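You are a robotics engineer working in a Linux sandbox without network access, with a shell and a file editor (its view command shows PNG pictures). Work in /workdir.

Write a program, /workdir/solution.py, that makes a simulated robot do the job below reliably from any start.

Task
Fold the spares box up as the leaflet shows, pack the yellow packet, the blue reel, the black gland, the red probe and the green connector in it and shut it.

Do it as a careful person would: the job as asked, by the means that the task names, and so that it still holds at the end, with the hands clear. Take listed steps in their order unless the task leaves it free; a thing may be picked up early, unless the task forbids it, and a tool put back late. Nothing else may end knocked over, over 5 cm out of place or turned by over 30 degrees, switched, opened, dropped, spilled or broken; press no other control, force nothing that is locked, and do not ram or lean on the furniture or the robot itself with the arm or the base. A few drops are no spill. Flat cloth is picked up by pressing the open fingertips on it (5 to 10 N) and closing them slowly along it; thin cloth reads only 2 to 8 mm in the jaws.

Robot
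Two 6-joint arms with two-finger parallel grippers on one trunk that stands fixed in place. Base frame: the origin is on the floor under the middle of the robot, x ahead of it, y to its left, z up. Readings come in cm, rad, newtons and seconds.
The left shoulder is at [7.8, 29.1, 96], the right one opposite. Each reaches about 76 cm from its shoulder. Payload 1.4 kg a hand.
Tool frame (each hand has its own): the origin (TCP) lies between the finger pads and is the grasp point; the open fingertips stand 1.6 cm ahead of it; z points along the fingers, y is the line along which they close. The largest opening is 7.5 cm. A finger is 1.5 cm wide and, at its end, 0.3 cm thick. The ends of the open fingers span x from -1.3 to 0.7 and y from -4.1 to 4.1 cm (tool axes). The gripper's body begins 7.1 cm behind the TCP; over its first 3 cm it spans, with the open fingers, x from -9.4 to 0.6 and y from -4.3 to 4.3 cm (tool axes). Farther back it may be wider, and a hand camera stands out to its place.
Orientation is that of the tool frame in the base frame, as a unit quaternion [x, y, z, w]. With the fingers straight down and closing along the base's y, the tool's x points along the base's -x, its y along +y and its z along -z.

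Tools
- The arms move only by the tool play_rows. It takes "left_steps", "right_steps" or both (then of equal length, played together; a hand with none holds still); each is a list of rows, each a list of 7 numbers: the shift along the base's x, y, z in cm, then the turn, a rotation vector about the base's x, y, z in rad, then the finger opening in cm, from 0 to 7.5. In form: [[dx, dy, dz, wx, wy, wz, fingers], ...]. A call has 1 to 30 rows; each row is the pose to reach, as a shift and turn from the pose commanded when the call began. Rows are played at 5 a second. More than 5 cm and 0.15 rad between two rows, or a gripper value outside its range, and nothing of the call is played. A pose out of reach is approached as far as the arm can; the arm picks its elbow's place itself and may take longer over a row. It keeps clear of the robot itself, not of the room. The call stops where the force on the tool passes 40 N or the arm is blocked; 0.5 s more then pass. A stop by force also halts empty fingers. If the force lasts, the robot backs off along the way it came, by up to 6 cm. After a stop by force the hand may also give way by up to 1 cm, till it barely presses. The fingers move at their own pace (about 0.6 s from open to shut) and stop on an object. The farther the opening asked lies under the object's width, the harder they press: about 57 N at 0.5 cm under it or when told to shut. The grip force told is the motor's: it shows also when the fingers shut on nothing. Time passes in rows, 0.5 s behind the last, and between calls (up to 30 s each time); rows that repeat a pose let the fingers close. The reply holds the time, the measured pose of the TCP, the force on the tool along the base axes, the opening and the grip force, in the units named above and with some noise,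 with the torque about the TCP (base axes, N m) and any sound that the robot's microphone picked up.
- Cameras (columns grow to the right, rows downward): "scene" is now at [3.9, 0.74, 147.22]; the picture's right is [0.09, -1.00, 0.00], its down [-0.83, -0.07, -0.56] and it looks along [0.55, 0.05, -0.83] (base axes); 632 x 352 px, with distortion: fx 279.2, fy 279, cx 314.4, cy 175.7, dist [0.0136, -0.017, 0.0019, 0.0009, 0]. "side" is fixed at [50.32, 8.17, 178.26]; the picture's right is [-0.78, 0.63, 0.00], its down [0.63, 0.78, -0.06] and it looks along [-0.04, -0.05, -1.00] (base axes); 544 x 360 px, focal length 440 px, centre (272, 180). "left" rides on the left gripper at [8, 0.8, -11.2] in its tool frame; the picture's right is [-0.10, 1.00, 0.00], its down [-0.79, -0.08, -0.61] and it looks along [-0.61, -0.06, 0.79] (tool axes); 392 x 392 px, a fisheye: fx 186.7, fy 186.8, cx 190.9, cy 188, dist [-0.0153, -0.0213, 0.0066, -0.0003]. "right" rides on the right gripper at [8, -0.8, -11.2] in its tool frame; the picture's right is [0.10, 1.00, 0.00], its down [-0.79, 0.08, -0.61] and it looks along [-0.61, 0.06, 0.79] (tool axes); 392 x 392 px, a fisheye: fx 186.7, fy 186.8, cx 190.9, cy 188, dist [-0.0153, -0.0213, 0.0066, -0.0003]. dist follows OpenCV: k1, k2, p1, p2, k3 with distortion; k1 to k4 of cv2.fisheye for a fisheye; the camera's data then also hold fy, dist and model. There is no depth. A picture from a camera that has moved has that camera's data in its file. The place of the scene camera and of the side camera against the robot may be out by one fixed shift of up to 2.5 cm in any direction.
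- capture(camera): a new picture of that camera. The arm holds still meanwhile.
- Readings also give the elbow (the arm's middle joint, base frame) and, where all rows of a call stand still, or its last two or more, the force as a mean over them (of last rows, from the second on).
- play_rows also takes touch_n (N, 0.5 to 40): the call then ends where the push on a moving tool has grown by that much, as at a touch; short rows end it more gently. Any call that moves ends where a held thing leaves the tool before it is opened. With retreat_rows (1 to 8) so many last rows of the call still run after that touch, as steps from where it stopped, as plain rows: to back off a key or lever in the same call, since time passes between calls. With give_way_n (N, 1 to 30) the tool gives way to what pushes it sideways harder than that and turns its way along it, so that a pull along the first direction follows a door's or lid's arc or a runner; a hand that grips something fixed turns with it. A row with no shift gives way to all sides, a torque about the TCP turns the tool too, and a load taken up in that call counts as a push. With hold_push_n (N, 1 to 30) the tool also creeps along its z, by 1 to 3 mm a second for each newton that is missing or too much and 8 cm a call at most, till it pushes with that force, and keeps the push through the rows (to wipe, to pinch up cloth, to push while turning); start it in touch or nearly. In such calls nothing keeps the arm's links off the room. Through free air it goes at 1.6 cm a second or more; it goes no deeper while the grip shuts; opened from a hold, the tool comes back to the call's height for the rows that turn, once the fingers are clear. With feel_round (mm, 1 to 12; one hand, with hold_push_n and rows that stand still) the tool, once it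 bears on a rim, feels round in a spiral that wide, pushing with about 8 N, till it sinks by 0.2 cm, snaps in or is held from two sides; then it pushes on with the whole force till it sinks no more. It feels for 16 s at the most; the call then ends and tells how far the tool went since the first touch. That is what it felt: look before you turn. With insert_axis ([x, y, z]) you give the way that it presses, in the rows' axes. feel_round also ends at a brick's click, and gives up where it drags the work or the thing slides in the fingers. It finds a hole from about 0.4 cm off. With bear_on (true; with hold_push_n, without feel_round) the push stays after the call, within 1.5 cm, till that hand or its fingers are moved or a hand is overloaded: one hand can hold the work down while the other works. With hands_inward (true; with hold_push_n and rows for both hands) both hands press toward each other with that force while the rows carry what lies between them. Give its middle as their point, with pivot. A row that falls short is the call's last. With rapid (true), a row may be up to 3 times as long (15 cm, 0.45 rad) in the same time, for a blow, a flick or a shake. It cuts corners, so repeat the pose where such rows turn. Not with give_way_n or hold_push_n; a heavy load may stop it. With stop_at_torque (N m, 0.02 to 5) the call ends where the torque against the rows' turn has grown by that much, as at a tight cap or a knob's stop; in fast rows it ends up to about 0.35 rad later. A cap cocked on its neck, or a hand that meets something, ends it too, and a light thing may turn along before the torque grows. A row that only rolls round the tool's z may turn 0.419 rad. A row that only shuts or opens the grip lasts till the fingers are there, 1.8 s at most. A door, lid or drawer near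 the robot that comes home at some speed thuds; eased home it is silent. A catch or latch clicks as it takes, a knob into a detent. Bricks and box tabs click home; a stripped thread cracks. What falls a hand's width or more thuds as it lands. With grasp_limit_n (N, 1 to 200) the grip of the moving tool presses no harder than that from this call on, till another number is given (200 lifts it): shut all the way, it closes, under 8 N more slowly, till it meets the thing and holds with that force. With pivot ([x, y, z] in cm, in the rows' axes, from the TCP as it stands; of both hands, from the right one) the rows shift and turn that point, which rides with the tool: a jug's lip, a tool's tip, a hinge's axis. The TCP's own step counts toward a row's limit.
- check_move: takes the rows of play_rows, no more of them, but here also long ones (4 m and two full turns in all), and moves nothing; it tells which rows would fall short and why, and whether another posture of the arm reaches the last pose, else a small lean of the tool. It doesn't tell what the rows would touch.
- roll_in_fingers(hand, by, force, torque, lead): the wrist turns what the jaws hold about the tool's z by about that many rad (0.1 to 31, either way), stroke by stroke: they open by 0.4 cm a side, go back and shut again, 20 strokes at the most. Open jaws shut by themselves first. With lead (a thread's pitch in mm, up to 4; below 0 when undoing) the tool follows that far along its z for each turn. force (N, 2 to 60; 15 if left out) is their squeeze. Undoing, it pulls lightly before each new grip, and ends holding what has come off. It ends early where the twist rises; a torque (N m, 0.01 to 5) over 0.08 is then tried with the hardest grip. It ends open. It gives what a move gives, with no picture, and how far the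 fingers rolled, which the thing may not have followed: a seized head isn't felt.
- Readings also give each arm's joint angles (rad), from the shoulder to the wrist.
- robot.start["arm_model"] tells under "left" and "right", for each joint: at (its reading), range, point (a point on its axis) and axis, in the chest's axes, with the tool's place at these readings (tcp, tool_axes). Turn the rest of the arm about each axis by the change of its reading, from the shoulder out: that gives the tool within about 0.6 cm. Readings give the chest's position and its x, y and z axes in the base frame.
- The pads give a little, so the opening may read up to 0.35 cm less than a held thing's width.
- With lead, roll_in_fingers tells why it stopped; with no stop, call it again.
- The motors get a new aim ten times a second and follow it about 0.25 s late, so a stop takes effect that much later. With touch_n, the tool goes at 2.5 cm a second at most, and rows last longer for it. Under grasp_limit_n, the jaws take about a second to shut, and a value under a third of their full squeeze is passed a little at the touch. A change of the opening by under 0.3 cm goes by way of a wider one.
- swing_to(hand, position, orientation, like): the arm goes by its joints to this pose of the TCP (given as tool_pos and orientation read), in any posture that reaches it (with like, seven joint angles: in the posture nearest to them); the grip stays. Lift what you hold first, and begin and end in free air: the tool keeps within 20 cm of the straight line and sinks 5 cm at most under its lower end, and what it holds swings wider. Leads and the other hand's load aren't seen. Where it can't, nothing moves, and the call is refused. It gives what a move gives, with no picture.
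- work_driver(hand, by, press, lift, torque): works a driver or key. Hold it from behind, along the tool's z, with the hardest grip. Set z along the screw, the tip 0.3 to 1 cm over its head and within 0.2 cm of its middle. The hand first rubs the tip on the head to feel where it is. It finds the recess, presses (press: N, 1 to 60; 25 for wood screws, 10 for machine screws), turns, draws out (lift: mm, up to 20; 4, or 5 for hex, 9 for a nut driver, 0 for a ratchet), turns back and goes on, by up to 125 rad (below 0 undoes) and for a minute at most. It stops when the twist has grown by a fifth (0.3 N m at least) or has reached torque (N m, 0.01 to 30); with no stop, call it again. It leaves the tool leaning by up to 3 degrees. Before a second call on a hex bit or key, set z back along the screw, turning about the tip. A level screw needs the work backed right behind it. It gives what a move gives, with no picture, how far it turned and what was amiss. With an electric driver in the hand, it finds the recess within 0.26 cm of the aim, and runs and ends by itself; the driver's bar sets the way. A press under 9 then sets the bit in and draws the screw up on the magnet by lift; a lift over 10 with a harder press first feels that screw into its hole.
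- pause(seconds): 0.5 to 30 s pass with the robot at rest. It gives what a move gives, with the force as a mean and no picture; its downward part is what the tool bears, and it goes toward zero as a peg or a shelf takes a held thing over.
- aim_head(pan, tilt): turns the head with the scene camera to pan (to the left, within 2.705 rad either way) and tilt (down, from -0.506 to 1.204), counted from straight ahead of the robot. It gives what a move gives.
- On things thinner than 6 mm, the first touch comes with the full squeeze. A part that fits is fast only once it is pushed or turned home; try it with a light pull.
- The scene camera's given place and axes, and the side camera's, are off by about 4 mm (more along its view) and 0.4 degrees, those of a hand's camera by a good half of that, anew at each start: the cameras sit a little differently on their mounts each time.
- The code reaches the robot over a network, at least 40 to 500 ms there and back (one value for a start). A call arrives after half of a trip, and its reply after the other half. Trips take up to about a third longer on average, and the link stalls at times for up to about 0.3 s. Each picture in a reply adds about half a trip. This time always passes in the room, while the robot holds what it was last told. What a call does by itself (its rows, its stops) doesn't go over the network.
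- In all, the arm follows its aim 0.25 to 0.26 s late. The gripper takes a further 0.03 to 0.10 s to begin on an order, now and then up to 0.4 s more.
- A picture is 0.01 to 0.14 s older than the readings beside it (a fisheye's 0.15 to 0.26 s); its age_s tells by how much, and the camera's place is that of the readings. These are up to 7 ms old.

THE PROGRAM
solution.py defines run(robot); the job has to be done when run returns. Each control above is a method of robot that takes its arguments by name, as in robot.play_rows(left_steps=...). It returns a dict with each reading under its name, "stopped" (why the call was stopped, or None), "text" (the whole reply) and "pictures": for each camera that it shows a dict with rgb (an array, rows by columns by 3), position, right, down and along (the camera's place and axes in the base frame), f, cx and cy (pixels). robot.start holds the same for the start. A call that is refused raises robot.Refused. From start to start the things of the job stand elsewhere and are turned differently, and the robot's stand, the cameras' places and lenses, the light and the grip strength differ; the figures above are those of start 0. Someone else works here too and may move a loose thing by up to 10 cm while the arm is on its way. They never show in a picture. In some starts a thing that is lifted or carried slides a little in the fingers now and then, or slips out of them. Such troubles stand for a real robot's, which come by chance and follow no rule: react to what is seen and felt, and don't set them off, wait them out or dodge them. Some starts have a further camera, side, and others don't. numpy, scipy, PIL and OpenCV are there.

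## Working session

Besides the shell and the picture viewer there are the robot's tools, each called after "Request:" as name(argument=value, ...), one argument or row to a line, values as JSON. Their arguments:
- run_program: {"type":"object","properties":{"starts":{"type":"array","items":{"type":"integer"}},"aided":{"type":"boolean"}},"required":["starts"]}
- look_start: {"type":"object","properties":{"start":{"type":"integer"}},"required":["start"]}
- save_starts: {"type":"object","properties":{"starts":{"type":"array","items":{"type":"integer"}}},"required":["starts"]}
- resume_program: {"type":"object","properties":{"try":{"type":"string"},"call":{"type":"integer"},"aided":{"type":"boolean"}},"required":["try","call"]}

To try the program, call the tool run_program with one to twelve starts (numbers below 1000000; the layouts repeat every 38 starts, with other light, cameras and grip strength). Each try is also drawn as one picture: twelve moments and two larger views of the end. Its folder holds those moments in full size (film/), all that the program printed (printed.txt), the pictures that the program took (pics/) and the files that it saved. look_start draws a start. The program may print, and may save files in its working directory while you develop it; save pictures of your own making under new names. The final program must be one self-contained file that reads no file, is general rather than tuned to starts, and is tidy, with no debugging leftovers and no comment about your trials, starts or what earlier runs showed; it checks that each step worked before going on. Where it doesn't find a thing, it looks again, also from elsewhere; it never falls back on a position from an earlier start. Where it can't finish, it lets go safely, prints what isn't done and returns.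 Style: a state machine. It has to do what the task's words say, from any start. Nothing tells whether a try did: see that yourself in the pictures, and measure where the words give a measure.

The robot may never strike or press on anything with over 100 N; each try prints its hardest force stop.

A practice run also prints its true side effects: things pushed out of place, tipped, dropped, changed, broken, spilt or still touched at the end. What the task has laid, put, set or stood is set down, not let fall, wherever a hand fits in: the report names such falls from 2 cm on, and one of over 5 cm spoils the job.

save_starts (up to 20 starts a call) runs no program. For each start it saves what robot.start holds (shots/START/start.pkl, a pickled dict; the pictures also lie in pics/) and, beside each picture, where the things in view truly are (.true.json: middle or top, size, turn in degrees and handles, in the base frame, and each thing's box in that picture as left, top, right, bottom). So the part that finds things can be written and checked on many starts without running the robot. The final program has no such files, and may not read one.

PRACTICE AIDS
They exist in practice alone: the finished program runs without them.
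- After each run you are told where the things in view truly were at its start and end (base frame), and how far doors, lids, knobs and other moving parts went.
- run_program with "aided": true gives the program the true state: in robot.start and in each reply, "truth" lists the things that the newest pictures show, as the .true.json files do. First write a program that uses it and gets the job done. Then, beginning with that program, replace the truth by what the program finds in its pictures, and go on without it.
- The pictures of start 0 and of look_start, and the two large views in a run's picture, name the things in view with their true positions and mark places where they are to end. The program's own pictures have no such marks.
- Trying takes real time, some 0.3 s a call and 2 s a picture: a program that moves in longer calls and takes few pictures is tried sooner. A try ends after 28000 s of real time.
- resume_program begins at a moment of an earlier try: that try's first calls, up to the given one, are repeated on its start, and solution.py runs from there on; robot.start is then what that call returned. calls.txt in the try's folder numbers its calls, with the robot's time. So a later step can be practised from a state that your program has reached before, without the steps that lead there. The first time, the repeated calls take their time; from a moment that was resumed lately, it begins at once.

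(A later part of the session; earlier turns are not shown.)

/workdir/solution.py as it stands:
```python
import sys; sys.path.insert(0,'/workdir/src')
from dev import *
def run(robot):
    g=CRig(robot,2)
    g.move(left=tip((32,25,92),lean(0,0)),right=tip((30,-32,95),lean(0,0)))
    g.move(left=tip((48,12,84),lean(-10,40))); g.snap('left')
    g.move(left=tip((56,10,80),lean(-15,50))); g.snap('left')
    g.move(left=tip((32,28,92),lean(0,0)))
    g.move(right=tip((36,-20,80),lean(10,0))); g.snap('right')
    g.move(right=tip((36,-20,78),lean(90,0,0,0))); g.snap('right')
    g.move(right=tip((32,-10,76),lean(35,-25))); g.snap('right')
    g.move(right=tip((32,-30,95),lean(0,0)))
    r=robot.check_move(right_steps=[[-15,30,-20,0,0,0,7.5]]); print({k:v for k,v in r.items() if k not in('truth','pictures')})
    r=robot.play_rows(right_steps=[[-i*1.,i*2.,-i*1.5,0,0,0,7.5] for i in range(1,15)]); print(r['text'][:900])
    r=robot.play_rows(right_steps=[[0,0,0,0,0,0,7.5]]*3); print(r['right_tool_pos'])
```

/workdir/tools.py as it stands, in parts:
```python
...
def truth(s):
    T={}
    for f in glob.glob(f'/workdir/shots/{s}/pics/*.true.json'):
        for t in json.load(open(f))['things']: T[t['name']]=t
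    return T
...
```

View /workdir/v/a.png

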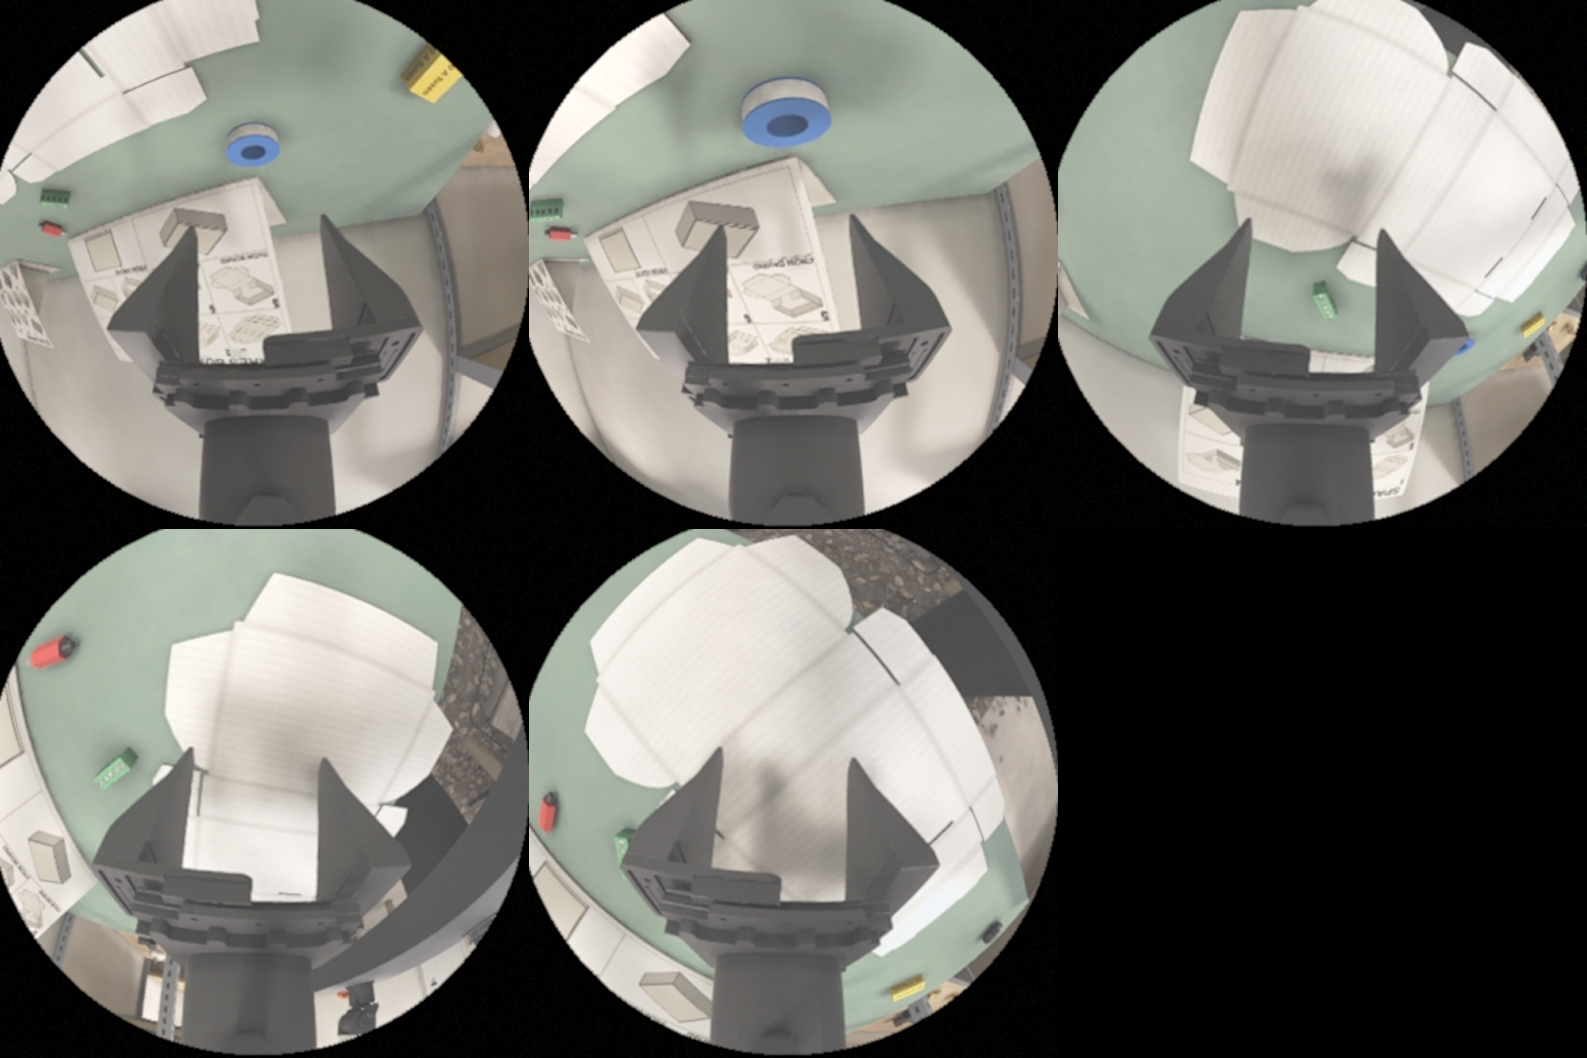

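```bash
cd /workdir && ls && ls src cal && wc -l src/*.py tools.py solution.py
```

```text
an1.py
an2.py
an3.py
avg.npy
cal
e1.py
fing.py
ov.py
pics
rect.py
runs
shots
solution.py
src
start0
tools.py
v
cal:
2.pkl
25.pkl

src:
__pycache__
blank.py
cam.py
dev.py
geo.py
   45 src/blank.py
   19 src/cam.py
  173 src/dev.py
   44 src/geo.py
   23 tools.py
   15 solution.py
  319 total
```

```bash
cd /workdir && cat src/geo.py src/cam.py src/blank.py
```

```text
import numpy as np, cv2
from scipy.spatial.transform import Rotation as Rot
X_,Y_,Z_=np.eye(3)
def V(*a): return np.array(a,float)
def unit(v): return np.asarray(v,float)/np.linalg.norm(v)
def turn(axis,deg): return Rot.from_rotvec(unit(axis)*np.radians(deg)).as_matrix()
def rotvec(R): return Rot.from_matrix(R).as_rotvec()
def expm(w): return Rot.from_rotvec(w).as_matrix()
def frame(R=None,p=(0,0,0)):
    T=np.eye(4); T[:3,3]=p
    if R is not None: T[:3,:3]=R
    return T
def inv(T): return frame(T[:3,:3].T,-T[:3,:3].T@T[:3,3])
def app(T,P): return np.asarray(P,float)@T[:3,:3].T+T[:3,3]
def about(p,axis,deg):
    R=turn(axis,deg); p=np.asarray(p,float); return frame(R,p-R@p)
def blend(A,B,t): return frame(expm(rotvec(B[:3,:3]@A[:3,:3].T)*t)@A[:3,:3],A[:3,3]+(B[:3,3]-A[:3,3])*t)
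def axes(z,y):
    z=unit(z); y=unit(y-z*np.dot(y,z)); return np.array([np.cross(y,z),y,z]).T
class Kin:
    def __init__(s,m,chest):
        k=[0,1,3,4,5,6]
        s.at=np.array(m['at'])[k]; s.rng=np.array(m['range'])[k]
        s.pt=app(chest,np.array(m['point'])[k]); s.ax=np.array([unit(a) for a in np.array(m['axis'])[k]])@chest[:3,:3].T
        u,_,vt=np.linalg.svd(np.array(m['tool_axes']).T); s.T0=chest@frame(u@vt,m['tcp'])
        s.K=[np.cross(np.eye(3),a) for a in s.ax]
    def fk(s,q,full=False):
        R=np.eye(3); p=np.zeros(3); P=[];A=[]
        for i in range(6):
            P.append(R@s.pt[i]+p); A.append(R@s.ax[i])
            d=q[i]-s.at[i]; K=s.K[i]; Ri=np.eye(3)+np.sin(d)*K+(1-np.cos(d))*K@K
            p=p+R@(s.pt[i]-Ri@s.pt[i]); R=R@Ri
        T=frame(R,p)@s.T0
        if not full: return T
        P=np.array(P);A=np.array(A)
        return T,np.vstack([np.cross(A,T[:3,3]-P).T,A.T]),P
    def ik(s,T,q=None):
        q=(s.at if q is None else q).copy(); W=V(1,1,1,20,20,20)
        for _ in range(40):
            C,J,_=s.fk(q,True); e=np.r_[T[:3,3]-C[:3,3],rotvec(T[:3,:3]@C[:3,:3].T)]*W
            if np.linalg.norm(e)<0.01: break
            J=J*W[:,None]; d=np.linalg.solve(J.T@J+0.3*np.eye(6),J.T@e)
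            q=np.clip(q+d*min(1,0.4/np.abs(d).max()),s.rng[:,0],s.rng[:,1])
        return q,np.linalg.norm(e)
import numpy as np, cv2
class Camera:
    def __init__(s, pic):
        s.rgb=pic['rgb']; s.pos=np.array(pic['position'],float)
        u,_,vt=np.linalg.svd(np.array([pic['right'],pic['down'],pic['along']],float).T); s.R=u@vt
        s.fx=pic['f']; s.fy=pic.get('fy',pic['f']); s.cx=pic['cx']; s.cy=pic['cy']
        s.fish=pic.get('model')=='fisheye'; s.dist=np.array(pic.get('dist',np.zeros(5)),float)
    def pixels(s,q):
        d=s.dist
        if s.fish:
            r=np.hypot(q[...,0],q[...,1])+1e-9; t=np.arctan2(r,q[...,2]); t2=t*t
            k=t*(1+t2*(d[0]+t2*(d[1]+t2*(d[2]+t2*d[3]))))/r
            x,y=q[...,0]*k,q[...,1]*k
        else:
            z=np.maximum(q[...,2],1e-3); a,b=q[...,0]/z,q[...,1]/z; r2=np.minimum(a*a+b*b,3)
            k=1+r2*(d[0]+r2*(d[1]+r2*d[4]))
            x=a*k+2*d[2]*a*b+d[3]*(r2+2*a*a); y=b*k+d[2]*(r2+2*b*b)+2*d[3]*a*b
        return np.stack([s.fx*x+s.cx,s.fy*y+s.cy],-1)
    def project(s,P): return s.pixels((np.asarray(P,float)-s.pos)@s.R)
import numpy as np, cv2
from geo import *
from cam import *
HALF=[(0,-17.85),(3.3,-17.85),(3.6,-18.15),(6.6,-18.15),(6.9,-17.85),(8.55,-17.85),(8.85,-12.9),(8.85,-12.3),(9.2,-12.3),None,
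      (9.6,-12.8),(13.1,-12.8),(14.05,-11.0),(14.05,-6.83),(14.25,-6.83),(14.25,6.83),(14.05,6.83),(14.05,10.9),(13.1,12.7),(9.6,12.7),None,
      (8.8,13.15),(9.7,13.35),(10.5,13.9),(11.5,15.1),(12.95,17.7),(12.95,23.3),(8.8,24.85),None,(8.15,25.7),(7.0,29.9),(0,29.9)]
def outline(step=0.5,half=HALF):
    P=[];N=[];I=[]
    for sx in (1,-1):
        for k,(a,b) in enumerate(zip(half,half[1:])):
            if a is None or b is None: continue
            a=V(*a);b=V(*b);L=np.linalg.norm(b-a)
            if L<0.9: continue
            t=(b-a)/L;n=max(1,int((L-0.5)/step))
            for u in (np.arange(n)+.5)/n:
                p=a+t*(0.25+u*(L-.5)); P.append([sx*p[0],p[1],0]); N.append([sx*t[1],-t[0],0]); I.append(k)
    return np.array(P),np.array(N),np.array(I)
OP,ON,OI=outline()
def sample(img,uv):
    sh=uv.shape[:-1]; uv=uv.reshape(-1,sh[-1],2).astype(np.float32)
    return cv2.remap(img,uv[...,0]-0.5,uv[...,1]-0.5,cv2.INTER_LINEAR,borderMode=cv2.BORDER_CONSTANT).reshape(sh+img.shape[2:])
def fit_flat(cam,B,ranges=(25,14,8,4,3,2.5),prior=None):
    img=cv2.GaussianBlur(cam.rgb[...,0].astype(np.float32),(0,0),0.6)
    white=np.percentile(img[img>10],92); B=B.copy()
    for rg in ranges:
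        eye=app(inv(B),cam.pos); P=OP.copy(); P[:,2]=np.where(((eye-P)*ON).sum(1)>0,0.0,0.28)
        uv=cam.project(app(B,P)); tg=cam.project(app(B,P+np.cross(Z_,ON)*.05))-uv
        n=np.stack([tg[:,1],-tg[:,0]],1); n/=np.linalg.norm(n,axis=1)[:,None]+1e-9
        n*=np.sign(((cam.project(app(B,P+ON*.05))-uv)*n).sum(1))[:,None]
        t=np.arange(-rg-3,rg+3.01,.25); S=sample(img,uv[:,None]+t[None,:,None]*n[:,None])
        G=(S[:,8:-16]-S[:,16:-8]); inner=S[:,2:-22]; outer=S[:,22:-2]; tt=t[12:-12]
        G=G*(inner>0.6*white)*(outer>0.2*white)*(inner>1.2*outer)
        k=(G*np.exp(-.5*(tt/rg)**2)).argmax(1); r=np.arange(len(k)); ok=(G[r,k]>0.1*white)&(k>0)&(k<len(tt)-1)
        w=np.maximum(G-0.5*G[r,k][:,None],0)*(np.abs(tt-tt[k][:,None])<1.6); off=(w*tt).sum(1)/(w.sum(1)+1e-9)
        if ok.sum()<20: return B,0,None
        goal=uv+n*off[:,None]
        for it in range(5):
            f=lambda d:((cam.project(app(B@frame(expm(d[3:]),d[:3]),P))-goal)*n).sum(1)[ok]
            e=f(np.zeros(6)); J=np.stack([(f(np.eye(6)[i]*1e-4)-e)/1e-4 for i in range(6)],1)
            w=1/(1+(e/max(.4,rg/(3+it*2)))**2)
            H=J.T@(J*w[:,None])+np.diag([1,1,1,300,300,300.])*(rg*rg/20)
            d=-np.linalg.solve(H,J.T@(w*e)); B=B@frame(expm(d[3:]),d[:3])
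    e=((cam.project(app(B,P))-goal)*n).sum(1)
    px=np.abs(((cam.project(app(B,P+ON*.05))-cam.project(app(B,P)))*n).sum(1))/.05
    return B,int((ok&(np.abs(e)<.8)).sum()),dict(e=e,ok=ok,goal=goal,P=P,cm=-e/px)
```

```bash
cd /workdir && cat src/dev.py tools.py solution.py
```

```text
import numpy as np, pickle
from geo import *
from cam import *
np.set_printoptions(precision=2,suppress=True,linewidth=170)
TIP=V(-0.3,0,1.6)
def tip(p,R,off=TIP): return frame(R,np.asarray(p,float)-R@off)
def lean(az,tilt,roll=0,side=0):
    """fingers down; tool -x toward azimuth az (deg); tilt>0 points the fingers toward az"""
    return turn(Z_,az)@turn(Y_,-tilt)@turn(X_,side)@turn(Z_,roll)@np.diag([-1.,1,-1])
class Rig:
    def __init__(s,robot):
        s.r=robot; s.st=dict(robot.start); s.T={}; s.log=[]
        m=robot.start.get('arm_model') or pickle.load(open('/workdir/shots/0/start.pkl','rb'))['arm_model']
        s.kin={h:Kin(m[h],frame(None,(0,0,96))) for h in ('left','right')}
        s.cmd={h:s.pose(h) for h in s.kin}; s.grip={h:min(7.5,s.st[h+'_finger_gap']) for h in s.kin}; s.take(robot.start)
    def take(s,r):
        s.st.update(r)
        s.fresh=set()
        for t in r.get('truth',[]): s.T[t['name']]=t; s.fresh.add(t['name'])
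        return r
    def pose(s,h): return frame(Rot.from_quat(s.st[h+'_orientation']).as_matrix(),s.st[h+'_tool_pos'])
    def q(s,h): return np.array(s.st[h+'_joint angles'])[[0,1,3,4,5,6]]
    def force(s,h): return np.array(s.st[h+'_force'])
    def box(s):
        b=s.T['spares box']; return frame(turn(Z_,b['yaw']),(b['centre'][0],b['centre'][1],72.0))
    def angles(s): return ' '.join('%s=%.0f'%(''.join(w[0] for w in n.split()[2:]).upper(),t['now']) for n,t in sorted(s.T.items()) if 'now' in t and n in s.fresh and abs(t['now'])>0.6)+' box %s %s t%s'%(s.T['spares box']['centre'],s.T['spares box']['yaw'],s.T['spares box']['tilt'])
    def move(s,step=3.0,rot=0.13,hold=0,**kw):
        paths={h:kw.pop(h) for h in ('left','right') if h in kw}
        paths={h:(p if isinstance(p,list) else [p]) for h,p in paths.items()}
        paths={h:[w if isinstance(w,tuple) else (w,None) for w in p] for h,p in paths.items()}
        seq={h:[] for h in paths}; cur={h:(s.cmd[h],s.grip[h]) for h in paths}
        for k in range(max(map(len,paths.values()))):
            nxt={}
            for h,p in paths.items():
                T,g=p[min(k,len(p)-1)]; nxt[h]=(cur[h][0] if T is None else T,cur[h][1] if g is None else g)
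            n=int(max(max(np.linalg.norm(nxt[h][0][:3,3]-cur[h][0][:3,3])/step,np.linalg.norm(rotvec(nxt[h][0][:3,:3]@cur[h][0][:3,:3].T))/rot) for h in paths)-1e-6)+1
            for h in paths: seq[h]+=[(blend(cur[h][0],nxt[h][0],i/n),cur[h][1]+(nxt[h][1]-cur[h][1])*i/n) for i in range(1,n+1)]
            cur=nxt
        for h in seq: seq[h]+=seq[h][-1:]*hold
        n=len(seq[h])
        for a in range(0,n,30):
            rows={h+'_steps':[[*map(float,T[:3,3]-s.cmd[h][:3,3]),*map(float,rotvec(T[:3,:3]@s.cmd[h][:3,:3].T)),float(np.clip(g,0,7.5))] for T,g in q[a:a+30]] for h,q in seq.items()}
            r=s.take(s.r.play_rows(**rows,**kw))
            for h,q in seq.items(): s.cmd[h],s.grip[h]=q[a:a+30][-1]
            odd=[k+': '+str(v) for k,v in r.items() if 'reach' in k or 'sound' in k or 'hear' in k]
            if odd: print('  !',odd)
            if r['stopped'] or any('reach' in k for k in r):
                if r['stopped'] and 'touch_n' not in kw: print('  stopped:',r['stopped'])
                for h in seq: s.cmd[h]=s.pose(h)
                return r
        return r
    def shift(s,h,d,**kw): return s.move(**{h:frame(None,d)@s.cmd[h]},**kw)
    def snap(s,c):
        r=s.take(s.r.capture(camera=c)); return r['pictures'][c]
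import os
from blank import fit_flat
from scipy.optimize import least_squares
KQ=V(80,80,80,10,10,10)
class CRig(Rig):
    """poses are true poses (joint offsets applied)"""
    def __init__(s,robot,key):
        s.dq={h:np.zeros(6) for h in ('left','right')}; s.mount={h:np.eye(4) for h in s.dq}; s.f='/workdir/cal/%s.pkl'%key
        if os.path.exists(s.f): s.dq,s.mount,s.Bc=pickle.load(open(s.f,'rb'))
        super().__init__(robot)
    def real(s,h):
        k=s.kin[h]; q=s.q(h); return k.fk(q+s.dq[h])@inv(k.fk(q))@s.pose(h)
    def aim(s,h,T,F=None,off=TIP):
        k=s.kin[h]; q,e=k.ik(T,s.q(h))
        if e>.1: print('  ik err',h,round(e,1),q)
        d=-s.dq[h]
        if F is not None:
            _,J,_=k.fk(q,True); d=d+J.T@np.r_[F,np.cross(T[:3,:3]@off,F)]/100/KQ
        return k.fk(q+d)@inv(k.fk(q))@T
    def go(s,**kw):
        for h in ('left','right'):
            if h in kw:
                p=kw[h] if isinstance(kw[h],list) else [kw[h]]
                kw[h]=[(None if w[0] is None else s.aim(h,w[0],*w[2:]),w[1]) if isinstance(w,tuple) else s.aim(h,w) for w in p]
        return s.move(**kw)
    def tipin(s,h,B,off=TIP): return app(inv(B)@s.real(h),off)
    def calibrate(s):
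        if os.path.exists(s.f): return
        B=s.box(); D=[]
        for h,sg in (('left',1),('right',-1)):
            o='right' if sg>0 else 'left'
            s.move(**{o:tip((28,-sg*32,95),lean(0,0))})
            c=app(B,(0,5,0))
            for az,ti,si,dx,dy,z in ((-35,0,0,0,0,86),(25,15,15,4,4,82),(-90,10,-15,0,-6,81),(-35,-15,0,-5,2,80),(-35,25,20,3,-5,84),(0,10,-25,2,4,80),(-80,-10,20,-4,-2,84)):
                T=tip((min(c[0],44)+dx,c[1]+sg*(dy+3),z),lean(sg*az,ti,0,sg*si)); s.move(**{h:(T,0)},hold=2)
                cam=Camera(s.snap(h)); B1,n,dg=fit_flat(cam,B); q,_=s.kin[h].ik(s.pose(h),s.q(h))
                if n>80: D.append((h,q,inv(B1)@s.pose(h)))
        def un(x):
            s.dq={'left':x[:6]/57.3,'right':x[12:18]/57.3}; s.mount={'left':frame(expm(x[9:12]/57.3),x[6:9]),'right':frame(expm(x[21:24]/57.3),x[18:21])}
            s.Bc=B@frame(turn(Z_,x[26]),(x[24],x[25],0))
        def f(x):
            un(x); E=[]
            for h,q,BM in D:
                Tt=s.kin[h].fk(q+s.dq[h])@s.mount[h]; Ob=s.Bc@BM
                E.append(np.r_[Ob[:3,3]-Tt[:3,3],rotvec(Ob[:3,:3]@Tt[:3,:3].T)*57.3])
            s.E=np.array(E)
            return np.r_[(s.E/V(.1,.1,.1,.25,.25,.25)).ravel(),x/np.r_[([1]*3+[2.5]*3+[.25]*3+[.3]*3)*2,.05,.05,.3]]
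        x=least_squares(f,np.zeros(27)).x; f(x); print('cal',len(D),s.E.std(0),x)
        os.makedirs('/workdir/cal',exist_ok=True); pickle.dump((s.dq,s.mount,s.Bc),open(s.f,'wb'))
        s.move(right=tip((28,-32,95),lean(0,0)))
def klog(g,h):
    k=g.kin[h]; qc,_=k.ik(g.cmd[h],g.q(h)); qm,_=k.ik(g.pose(h),g.q(h)); _,J,_=k.fk(qm,True)
    W=np.r_[g.force(h)/100,g.st[h+'_ft_torque']]
    open('klog.txt','a').write(' '.join('%.4f'%v for v in np.r_[qc-qm,-J.T@W])+'\n')
def best_R(g,h,p,z,y):
    """tool axes with z and +-y, whichever the arm reaches better"""
    out=[]
    for sg in (1,-1):
        R=axes(z,sg*np.asarray(y)); k=g.kin[h]; T=tip(p,R)
        az=np.arctan2(p[1]-k.pt[0][1],p[0]-k.pt[0][0])
        q,e=k.ik(T,np.array([az,.8,1.0,1.0,1.57,0]))
        out.append((e*10+abs(q[5]),sg))
    return min(out)[1]
def watch(g,name,h,p):
    if name not in g.fresh: g.snap(h)
    if name not in g.fresh: g.snap('side')
    if name not in g.fresh: g.snap('scene')
def peak(g,n): return g.T['spares box '+n]['now']
def seen_pose(g,h,B):
    """true tool pose from the hand picture, given the true pose B of the flat blank"""
    cam=Camera(g.snap(h)); P=g.pose(h); guess=P@inv(g.real(h)@g.mount[h])@B
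    B1,n,dg=fit_flat(cam,guess,(8,5,3,2.5,2.5))
    return B@inv(B1)@P@inv(g.mount[h]),n
class Crease:
    def __init__(s,g,h,name,hinge,out,L):
        s.g,s.h,s.name,s.hinge,s.out,s.L=g,h,name,hinge,out,L; s.sg=None; s.locate()
    def locate(s):
        B=s.g.box(); s.H=app(B,V(*s.hinge,0)); s.o=B[:3,:3]@V(*s.out,0)
        if s.sg is None: s.sg=best_R(s.g,s.h,s.H+s.o*2,-Z_,s.o)
    def R(s,a):
        t=np.radians(a); return axes(s.o*np.sin(t)-Z_*np.cos(t),s.sg*s.o)
    def T(s,a,gap,F,z=.28,x=.25,cmd=None):
        "middle of the inner fingertip at (x,z)"
        off=V(-.2,-s.sg*(gap/2+.15),1.38)
        return (tip(s.H+s.o*x+Z_*z,s.R(a),off),gap if cmd is None else cmd,-Z_*F,off)
    def G(s,th,r,gap,F=0):
        "tips astride the panel standing at th, r from the hinge"
        t=np.radians(th); off=V(-.2,0,1.38)
        return (tip(s.H+s.o*r*np.cos(t)+Z_*(.14+r*np.sin(t)),s.R(th-90),off),gap,-Z_*F,off)
    def gap(s): return s.g.st[s.h+'_finger_gap']
    def now(s): return peak(s.g,s.name)
    def go(s,w,**k): return s.g.go(**{s.h:w},**k)
    def rep(s,t):
        g=s.g; Q=g.real(s.h); p=app(Q,V(-.2,-s.sg*s.gap()/2,1.38))-s.H
        print(s.name[:9],t,V(p@s.o,p[2]),'a%.0f'%np.degrees(np.arcsin(Q[:3,2]@s.o)),s.gap(),g.st[s.h+'_finger_force'],'->',s.now())
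    def shut(s,w,lim,hold=3):
        s.g.grip[s.h]=0; w=list(w); w[1]=0; s.go(tuple(w),hold=hold,grasp_limit_n=lim)
    def stroke(s,tilt,th=0,F=14,wait=0):
        T=s.T; s.locate(); w=min(7.5,s.L*np.cos(np.radians(th))+1.1); a0=-3.5 if th<5 else 0; x=-.4
        s.go([T(a0,w,0,7,x-.2*(th>5)),T(a0,w,0,3,x-.2*(th>5)),T(a0,w,0,.9,x)],hold=1); watch(s.g,'spares box '+s.name,s.h,0)
        s.go([T(a0,w,2,x=x),T(a0,w,F,x=x)],hold=1,step=.4)
        s.shut(T(a0,w-.9,F,x=x),7); s.rep('grip'); w=s.gap(); F=24
        s.go(T(a0*.7,w,F,x=x,cmd=0)); s.shut(T(a0*.7,w,F,x=x),12,1); s.rep('more'); w=s.gap()
        s.go([T(a,w,F,x=x,cmd=0) for a in np.linspace(0,tilt,4)[1:]],rot=.1); s.rep('up')
        if wait: s.g.take(s.g.r.pause(seconds=wait))
        s.g.grip[s.h]=w+.4
        s.go([T(tilt,w+.4,3,x=x),T(tilt,w+2,0,.9,-.3),T(tilt,w+2,0,3,-2),T(tilt*.5,w+2,0,8,-2)]); s.rep('free')
    def bend(s,top,th,wait=0):
        s.locate(); T=s.T; G=s.G; w=s.L*np.cos(np.radians(th))+2
        if th<80:
            s.go([T(0,w,0,7,-.8),T(0,w,0,1.,-.8),T(0,w,3,x=-.5)],hold=1,step=1.5)
            s.go([T(0,x,3,x=-.4) for x in np.linspace(w,.7,5)],hold=1,grasp_limit_n=30)
        else: s.go([G(90,7,4),G(90,.6,4),G(90,.6,.7)],hold=1,grasp_limit_n=30)
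        s.shut(G(90,.4,0,2),30); s.rep('shut')
        s.go([G(a,.4+(a-90)/100,0,3) for a in np.linspace(90,top,4)[1:]],hold=1,rot=.1); s.rep('over')
        if wait: s.g.take(s.g.r.pause(seconds=wait))
        b=top-17
        s.go(G(b,.7,0,1),rot=.1); s.g.grip[s.h]=5
        s.go([G(b,1.5,5)]*2+[G(b,3.5,5),G(min(b,100),8,5)]); s.rep('free')
import pickle, json, numpy as np, cv2, glob
def start(s): return pickle.load(open(f'/workdir/shots/{s}/start.pkl','rb'))
def truth(s):
    T={}
    for f in glob.glob(f'/workdir/shots/{s}/pics/*.true.json'):
        for t in json.load(open(f))['things']: T[t['name']]=t
    return T
def save(name,rgb,scale=1):
    if scale!=1: rgb=cv2.resize(rgb,None,fx=scale,fy=scale,interpolation=cv2.INTER_CUBIC)
    cv2.imwrite(f'/workdir/v/{name}.png',cv2.cvtColor(np.ascontiguousarray(rgb),cv2.COLOR_RGB2BGR))
def grid(ims,cols):
    h=max(i.shape[0] for i in ims); w=max(i.shape[1] for i in ims)
    rows=(len(ims)+cols-1)//cols
    G=np.zeros((rows*h,cols*w,3),np.uint8)
    for k,i in enumerate(ims):
        G[k//cols*h:k//cols*h+i.shape[0],k%cols*w:k%cols*w+i.shape[1]]=i
    return G
def label(im,t):
    im=np.ascontiguousarray(im).copy(); cv2.putText(im,str(t),(4,16),0,0.55,(0,0,0),3); cv2.putText(im,str(t),(4,16),0,0.55,(255,255,0),1); return im
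def rd(p): return cv2.cvtColor(cv2.imread(p),cv2.COLOR_BGR2RGB)
def pic(p):
    d=json.load(open(p[:-4]+'.json')); d={k:(np.array(v) if isinstance(v,list) else v) for k,v in d.items()}; d['rgb']=rd(p); return d
def last(): return sorted(glob.glob('/workdir/runs/*'))[-1]
import sys; sys.path.insert(0,'/workdir/src')
from dev import *
def run(robot):
    g=CRig(robot,2)
    g.move(left=tip((32,25,92),lean(0,0)),right=tip((30,-32,95),lean(0,0)))
    g.move(left=tip((48,12,84),lean(-10,40))); g.snap('left')
    g.move(left=tip((56,10,80),lean(-15,50))); g.snap('left')
    g.move(left=tip((32,28,92),lean(0,0)))
    g.move(right=tip((36,-20,80),lean(10,0))); g.snap('right')
    g.move(right=tip((36,-20,78),lean(90,0,0,0))); g.snap('right')
    g.move(right=tip((32,-10,76),lean(35,-25))); g.snap('right')
    g.move(right=tip((32,-30,95),lean(0,0)))
    r=robot.check_move(right_steps=[[-15,30,-20,0,0,0,7.5]]); print({k:v for k,v in r.items() if k not in('truth','pictures')})
    r=robot.play_rows(right_steps=[[-i*1.,i*2.,-i*1.5,0,0,0,7.5] for i in range(1,15)]); print(r['text'][:900])
    r=robot.play_rows(right_steps=[[0,0,0,0,0,0,7.5]]*3); print(r['right_tool_pos'])
```

View /workdir/start0/pics/000_scene.png

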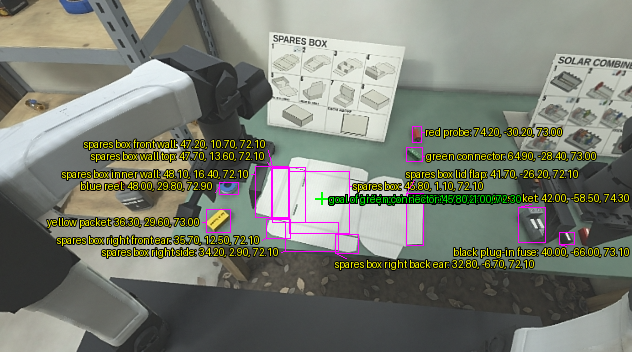

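```bash
cd /workdir && ls v | tail -50; ls runs; cat runs/023_start2/printed.txt | tail -40; python -c "
from tools import *
T=truth(33)
for k,v in T.items(): print(k,{a:b for a,b in v.items() if a not in ('name','box')})
"
```

```text
a.png
g0.png
g12.png
g24.png
g36.png
s0.png
s0leaf.png
s0side.png
003_start0
004_start0
004_start3
005_start2
006_start2
007_start2
008_start2
009_start2
010_start2
011_start2
012_start2
013_start2
014_start2
015_start2
016_start25
017_start2
018_start2
019_start2
020_start2
021_start2
022_start2
023_start2
024_start2
left side grip [ 0.3  -0.04] a-3 4.92 5.3 -> 0.4
left side more [ 0.12 -0.21] a-2 4.9 13.8 -> 1.3
left side up [-0.65 -0.16] a47 4.7 12.6 -> 51.3
left side free [-1.85  7.98] a25 6.85 0.1 -> 22.4
left side grip [-0.51 -0.02] a-1 5.21 8.1 -> 22.5
left side more [-0.48 -0.18] a-1 5.21 7.8 -> 22.3
left side up [-0.88 -0.16] a47 4.36 13.2 -> 71.9
left side free [-1.89  7.97] a25 7.26 0.1 -> 34.9
left side grip [-0.01  0.02] a-0 3.95 4.6 -> 38.5
left side more [-0.03 -0.19] a-1 2.8 3.3 -> 55.3
left side up [-0.99 -0.2 ] a44 1.56 16.1 -> 115.7
left side free [-2.04  7.86] a25 4.85 0.1 -> 59.4
left side shut [0.16 0.21] a0 0.22 31.7 -> 89.5
left side over [-0.53  0.29] a15 0.24 32.2 -> 103.2
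left side free [-2.82  7.67] a-0 5.04 0.1 -> 59.4
left side shut [0.07 0.25] a0 0.23 31.5 -> 89.6
left side over [-0.54  0.28] a15 0.25 31.4 -> 103.0
left side free [-2.63  7.73] a-0 5.01 0.0 -> 59.4
left side shut [0.22 0.23] a0 0.19 30.6 -> 89.7
left side over [-0.88  0.8 ] a32 0.3 33.5 -> 116.1
left side free [-4.04  7.32] a10 5.06 0.2 -> 63.2
left side shut [0.17 0.27] a0 0.22 31.5 -> 89.8
left side over [-1.04  0.66] a52 1.12 31.6 -> 126.7
left side free [-3.9   7.75] a10 5.01 0.0 -> 70.3
LS=70 box [28.1, -2.3, 72.1] -179.0 t0
spares box {'centre': [39.9, 2.1, 72.1], 'size': [18.3, 14.3, 0.3], 'yaw': -176.0, 'tilt': 0, 'foot_top_z': [72.0, 72.3]}
yellow packet {'centre': [37.2, 27.1, 73.0], 'size': [5.6, 3.4, 2.0], 'yaw': 24.0, 'tilt': 0, 'foot_top_z': [72.0, 74.0]}
spares box inside {'top': [39.9, 1.9, 72.3], 'size': [15.6, 10.6], 'yaw': -176.0}
blue reel {'centre': [60.2, 26.9, 72.9], 'size': [5.2, 5.2, 1.8], 'yaw': -42.0, 'tilt': 0, 'foot_top_z': [72.0, 73.8]}
black gland {'centre': [33.8, 36.4, 73.1], 'size': [2.6, 4.2, 2.3], 'yaw': 178.0, 'tilt': 0, 'foot_top_z': [72.0, 74.3]}
red probe {'centre': [52.7, -43.5, 73.0], 'size': [2.3, 6.6, 2.0], 'yaw': 3.0, 'tilt': 0, 'foot_top_z': [72.0, 74.0]}
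green connector {'centre': [60.2, -18.3, 73.0], 'size': [4.7, 1.5, 2.1], 'yaw': -63.0, 'tilt': 0, 'foot_top_z': [72.0, 74.1]}
surge arrester socket {'centre': [37.0, -58.5, 74.3], 'size': [3.6, 8.2, 4.6], 'yaw': -83.0, 'tilt': 0, 'foot_top_z': [72.0, 76.6]}
black plug-in fuse {'centre': [35.0, -66.0, 73.1], 'size': [1.6, 4.4, 2.2], 'yaw': -86.0, 'tilt': 0, 'foot_top_z': [72.0, 74.2]}
black fuse holder {'centre': [50.0, -60.5, 75.1], 'size': [1.8, 7.8, 6.2], 'yaw': -94.0, 'tilt': 0, 'foot_top_z': [72.0, 78.2]}
red fuse holder {'centre': [50.0, -66.5, 75.1], 'size': [1.8, 7.8, 6.2], 'yaw': -85.0, 'tilt': 0, 'foot_top_z': [72.0, 78.2]}
red plug-in fuse {'centre': [35.0, -72.0, 73.1], 'size': [1.6, 4.4, 2.2], 'yaw': -98.0, 'tilt': 0, 'foot_top_z': [72.0, 74.2]}
spares box right front ear {'centre': [27.5, 11.0, 72.1], 'handles': [[27.8, 13.3, 72.1]], 'moves': 'turns', 'axis': [1.0, 0.07, 0.0], 'pivot': [27.7, 8.1, 72.1], 'now': -0.0, 'shut_open': [90.0, 0.0]}
spares box inner wall {'centre': [38.8, 17.5, 72.1], 'handles': [[38.7, 19.2, 72.1]], 'moves': 'turns', 'axis': [1.0, 0.07, 0.0], 'pivot': [39.0, 15.0, 72.1], 'now': -0.0, 'shut_open': [90.0, 0.0]}
spares box wall top {'centre': [39.0, 14.7, 72.1], 'moves': 'turns', 'axis': [1.0, 0.07, 0.0], 'pivot': [39.0, 14.3, 72.1], 'now': -0.0, 'shut_open': [90.0, 0.0]}
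spares box front wall {'centre': [39.2, 11.8, 72.1], 'moves': 'turns', 'axis': [1.0, 0.07, 0.0], 'pivot': [39.4, 9.3, 72.1], 'now': -0.0, 'shut_open': [90.0, 0.0]}
```

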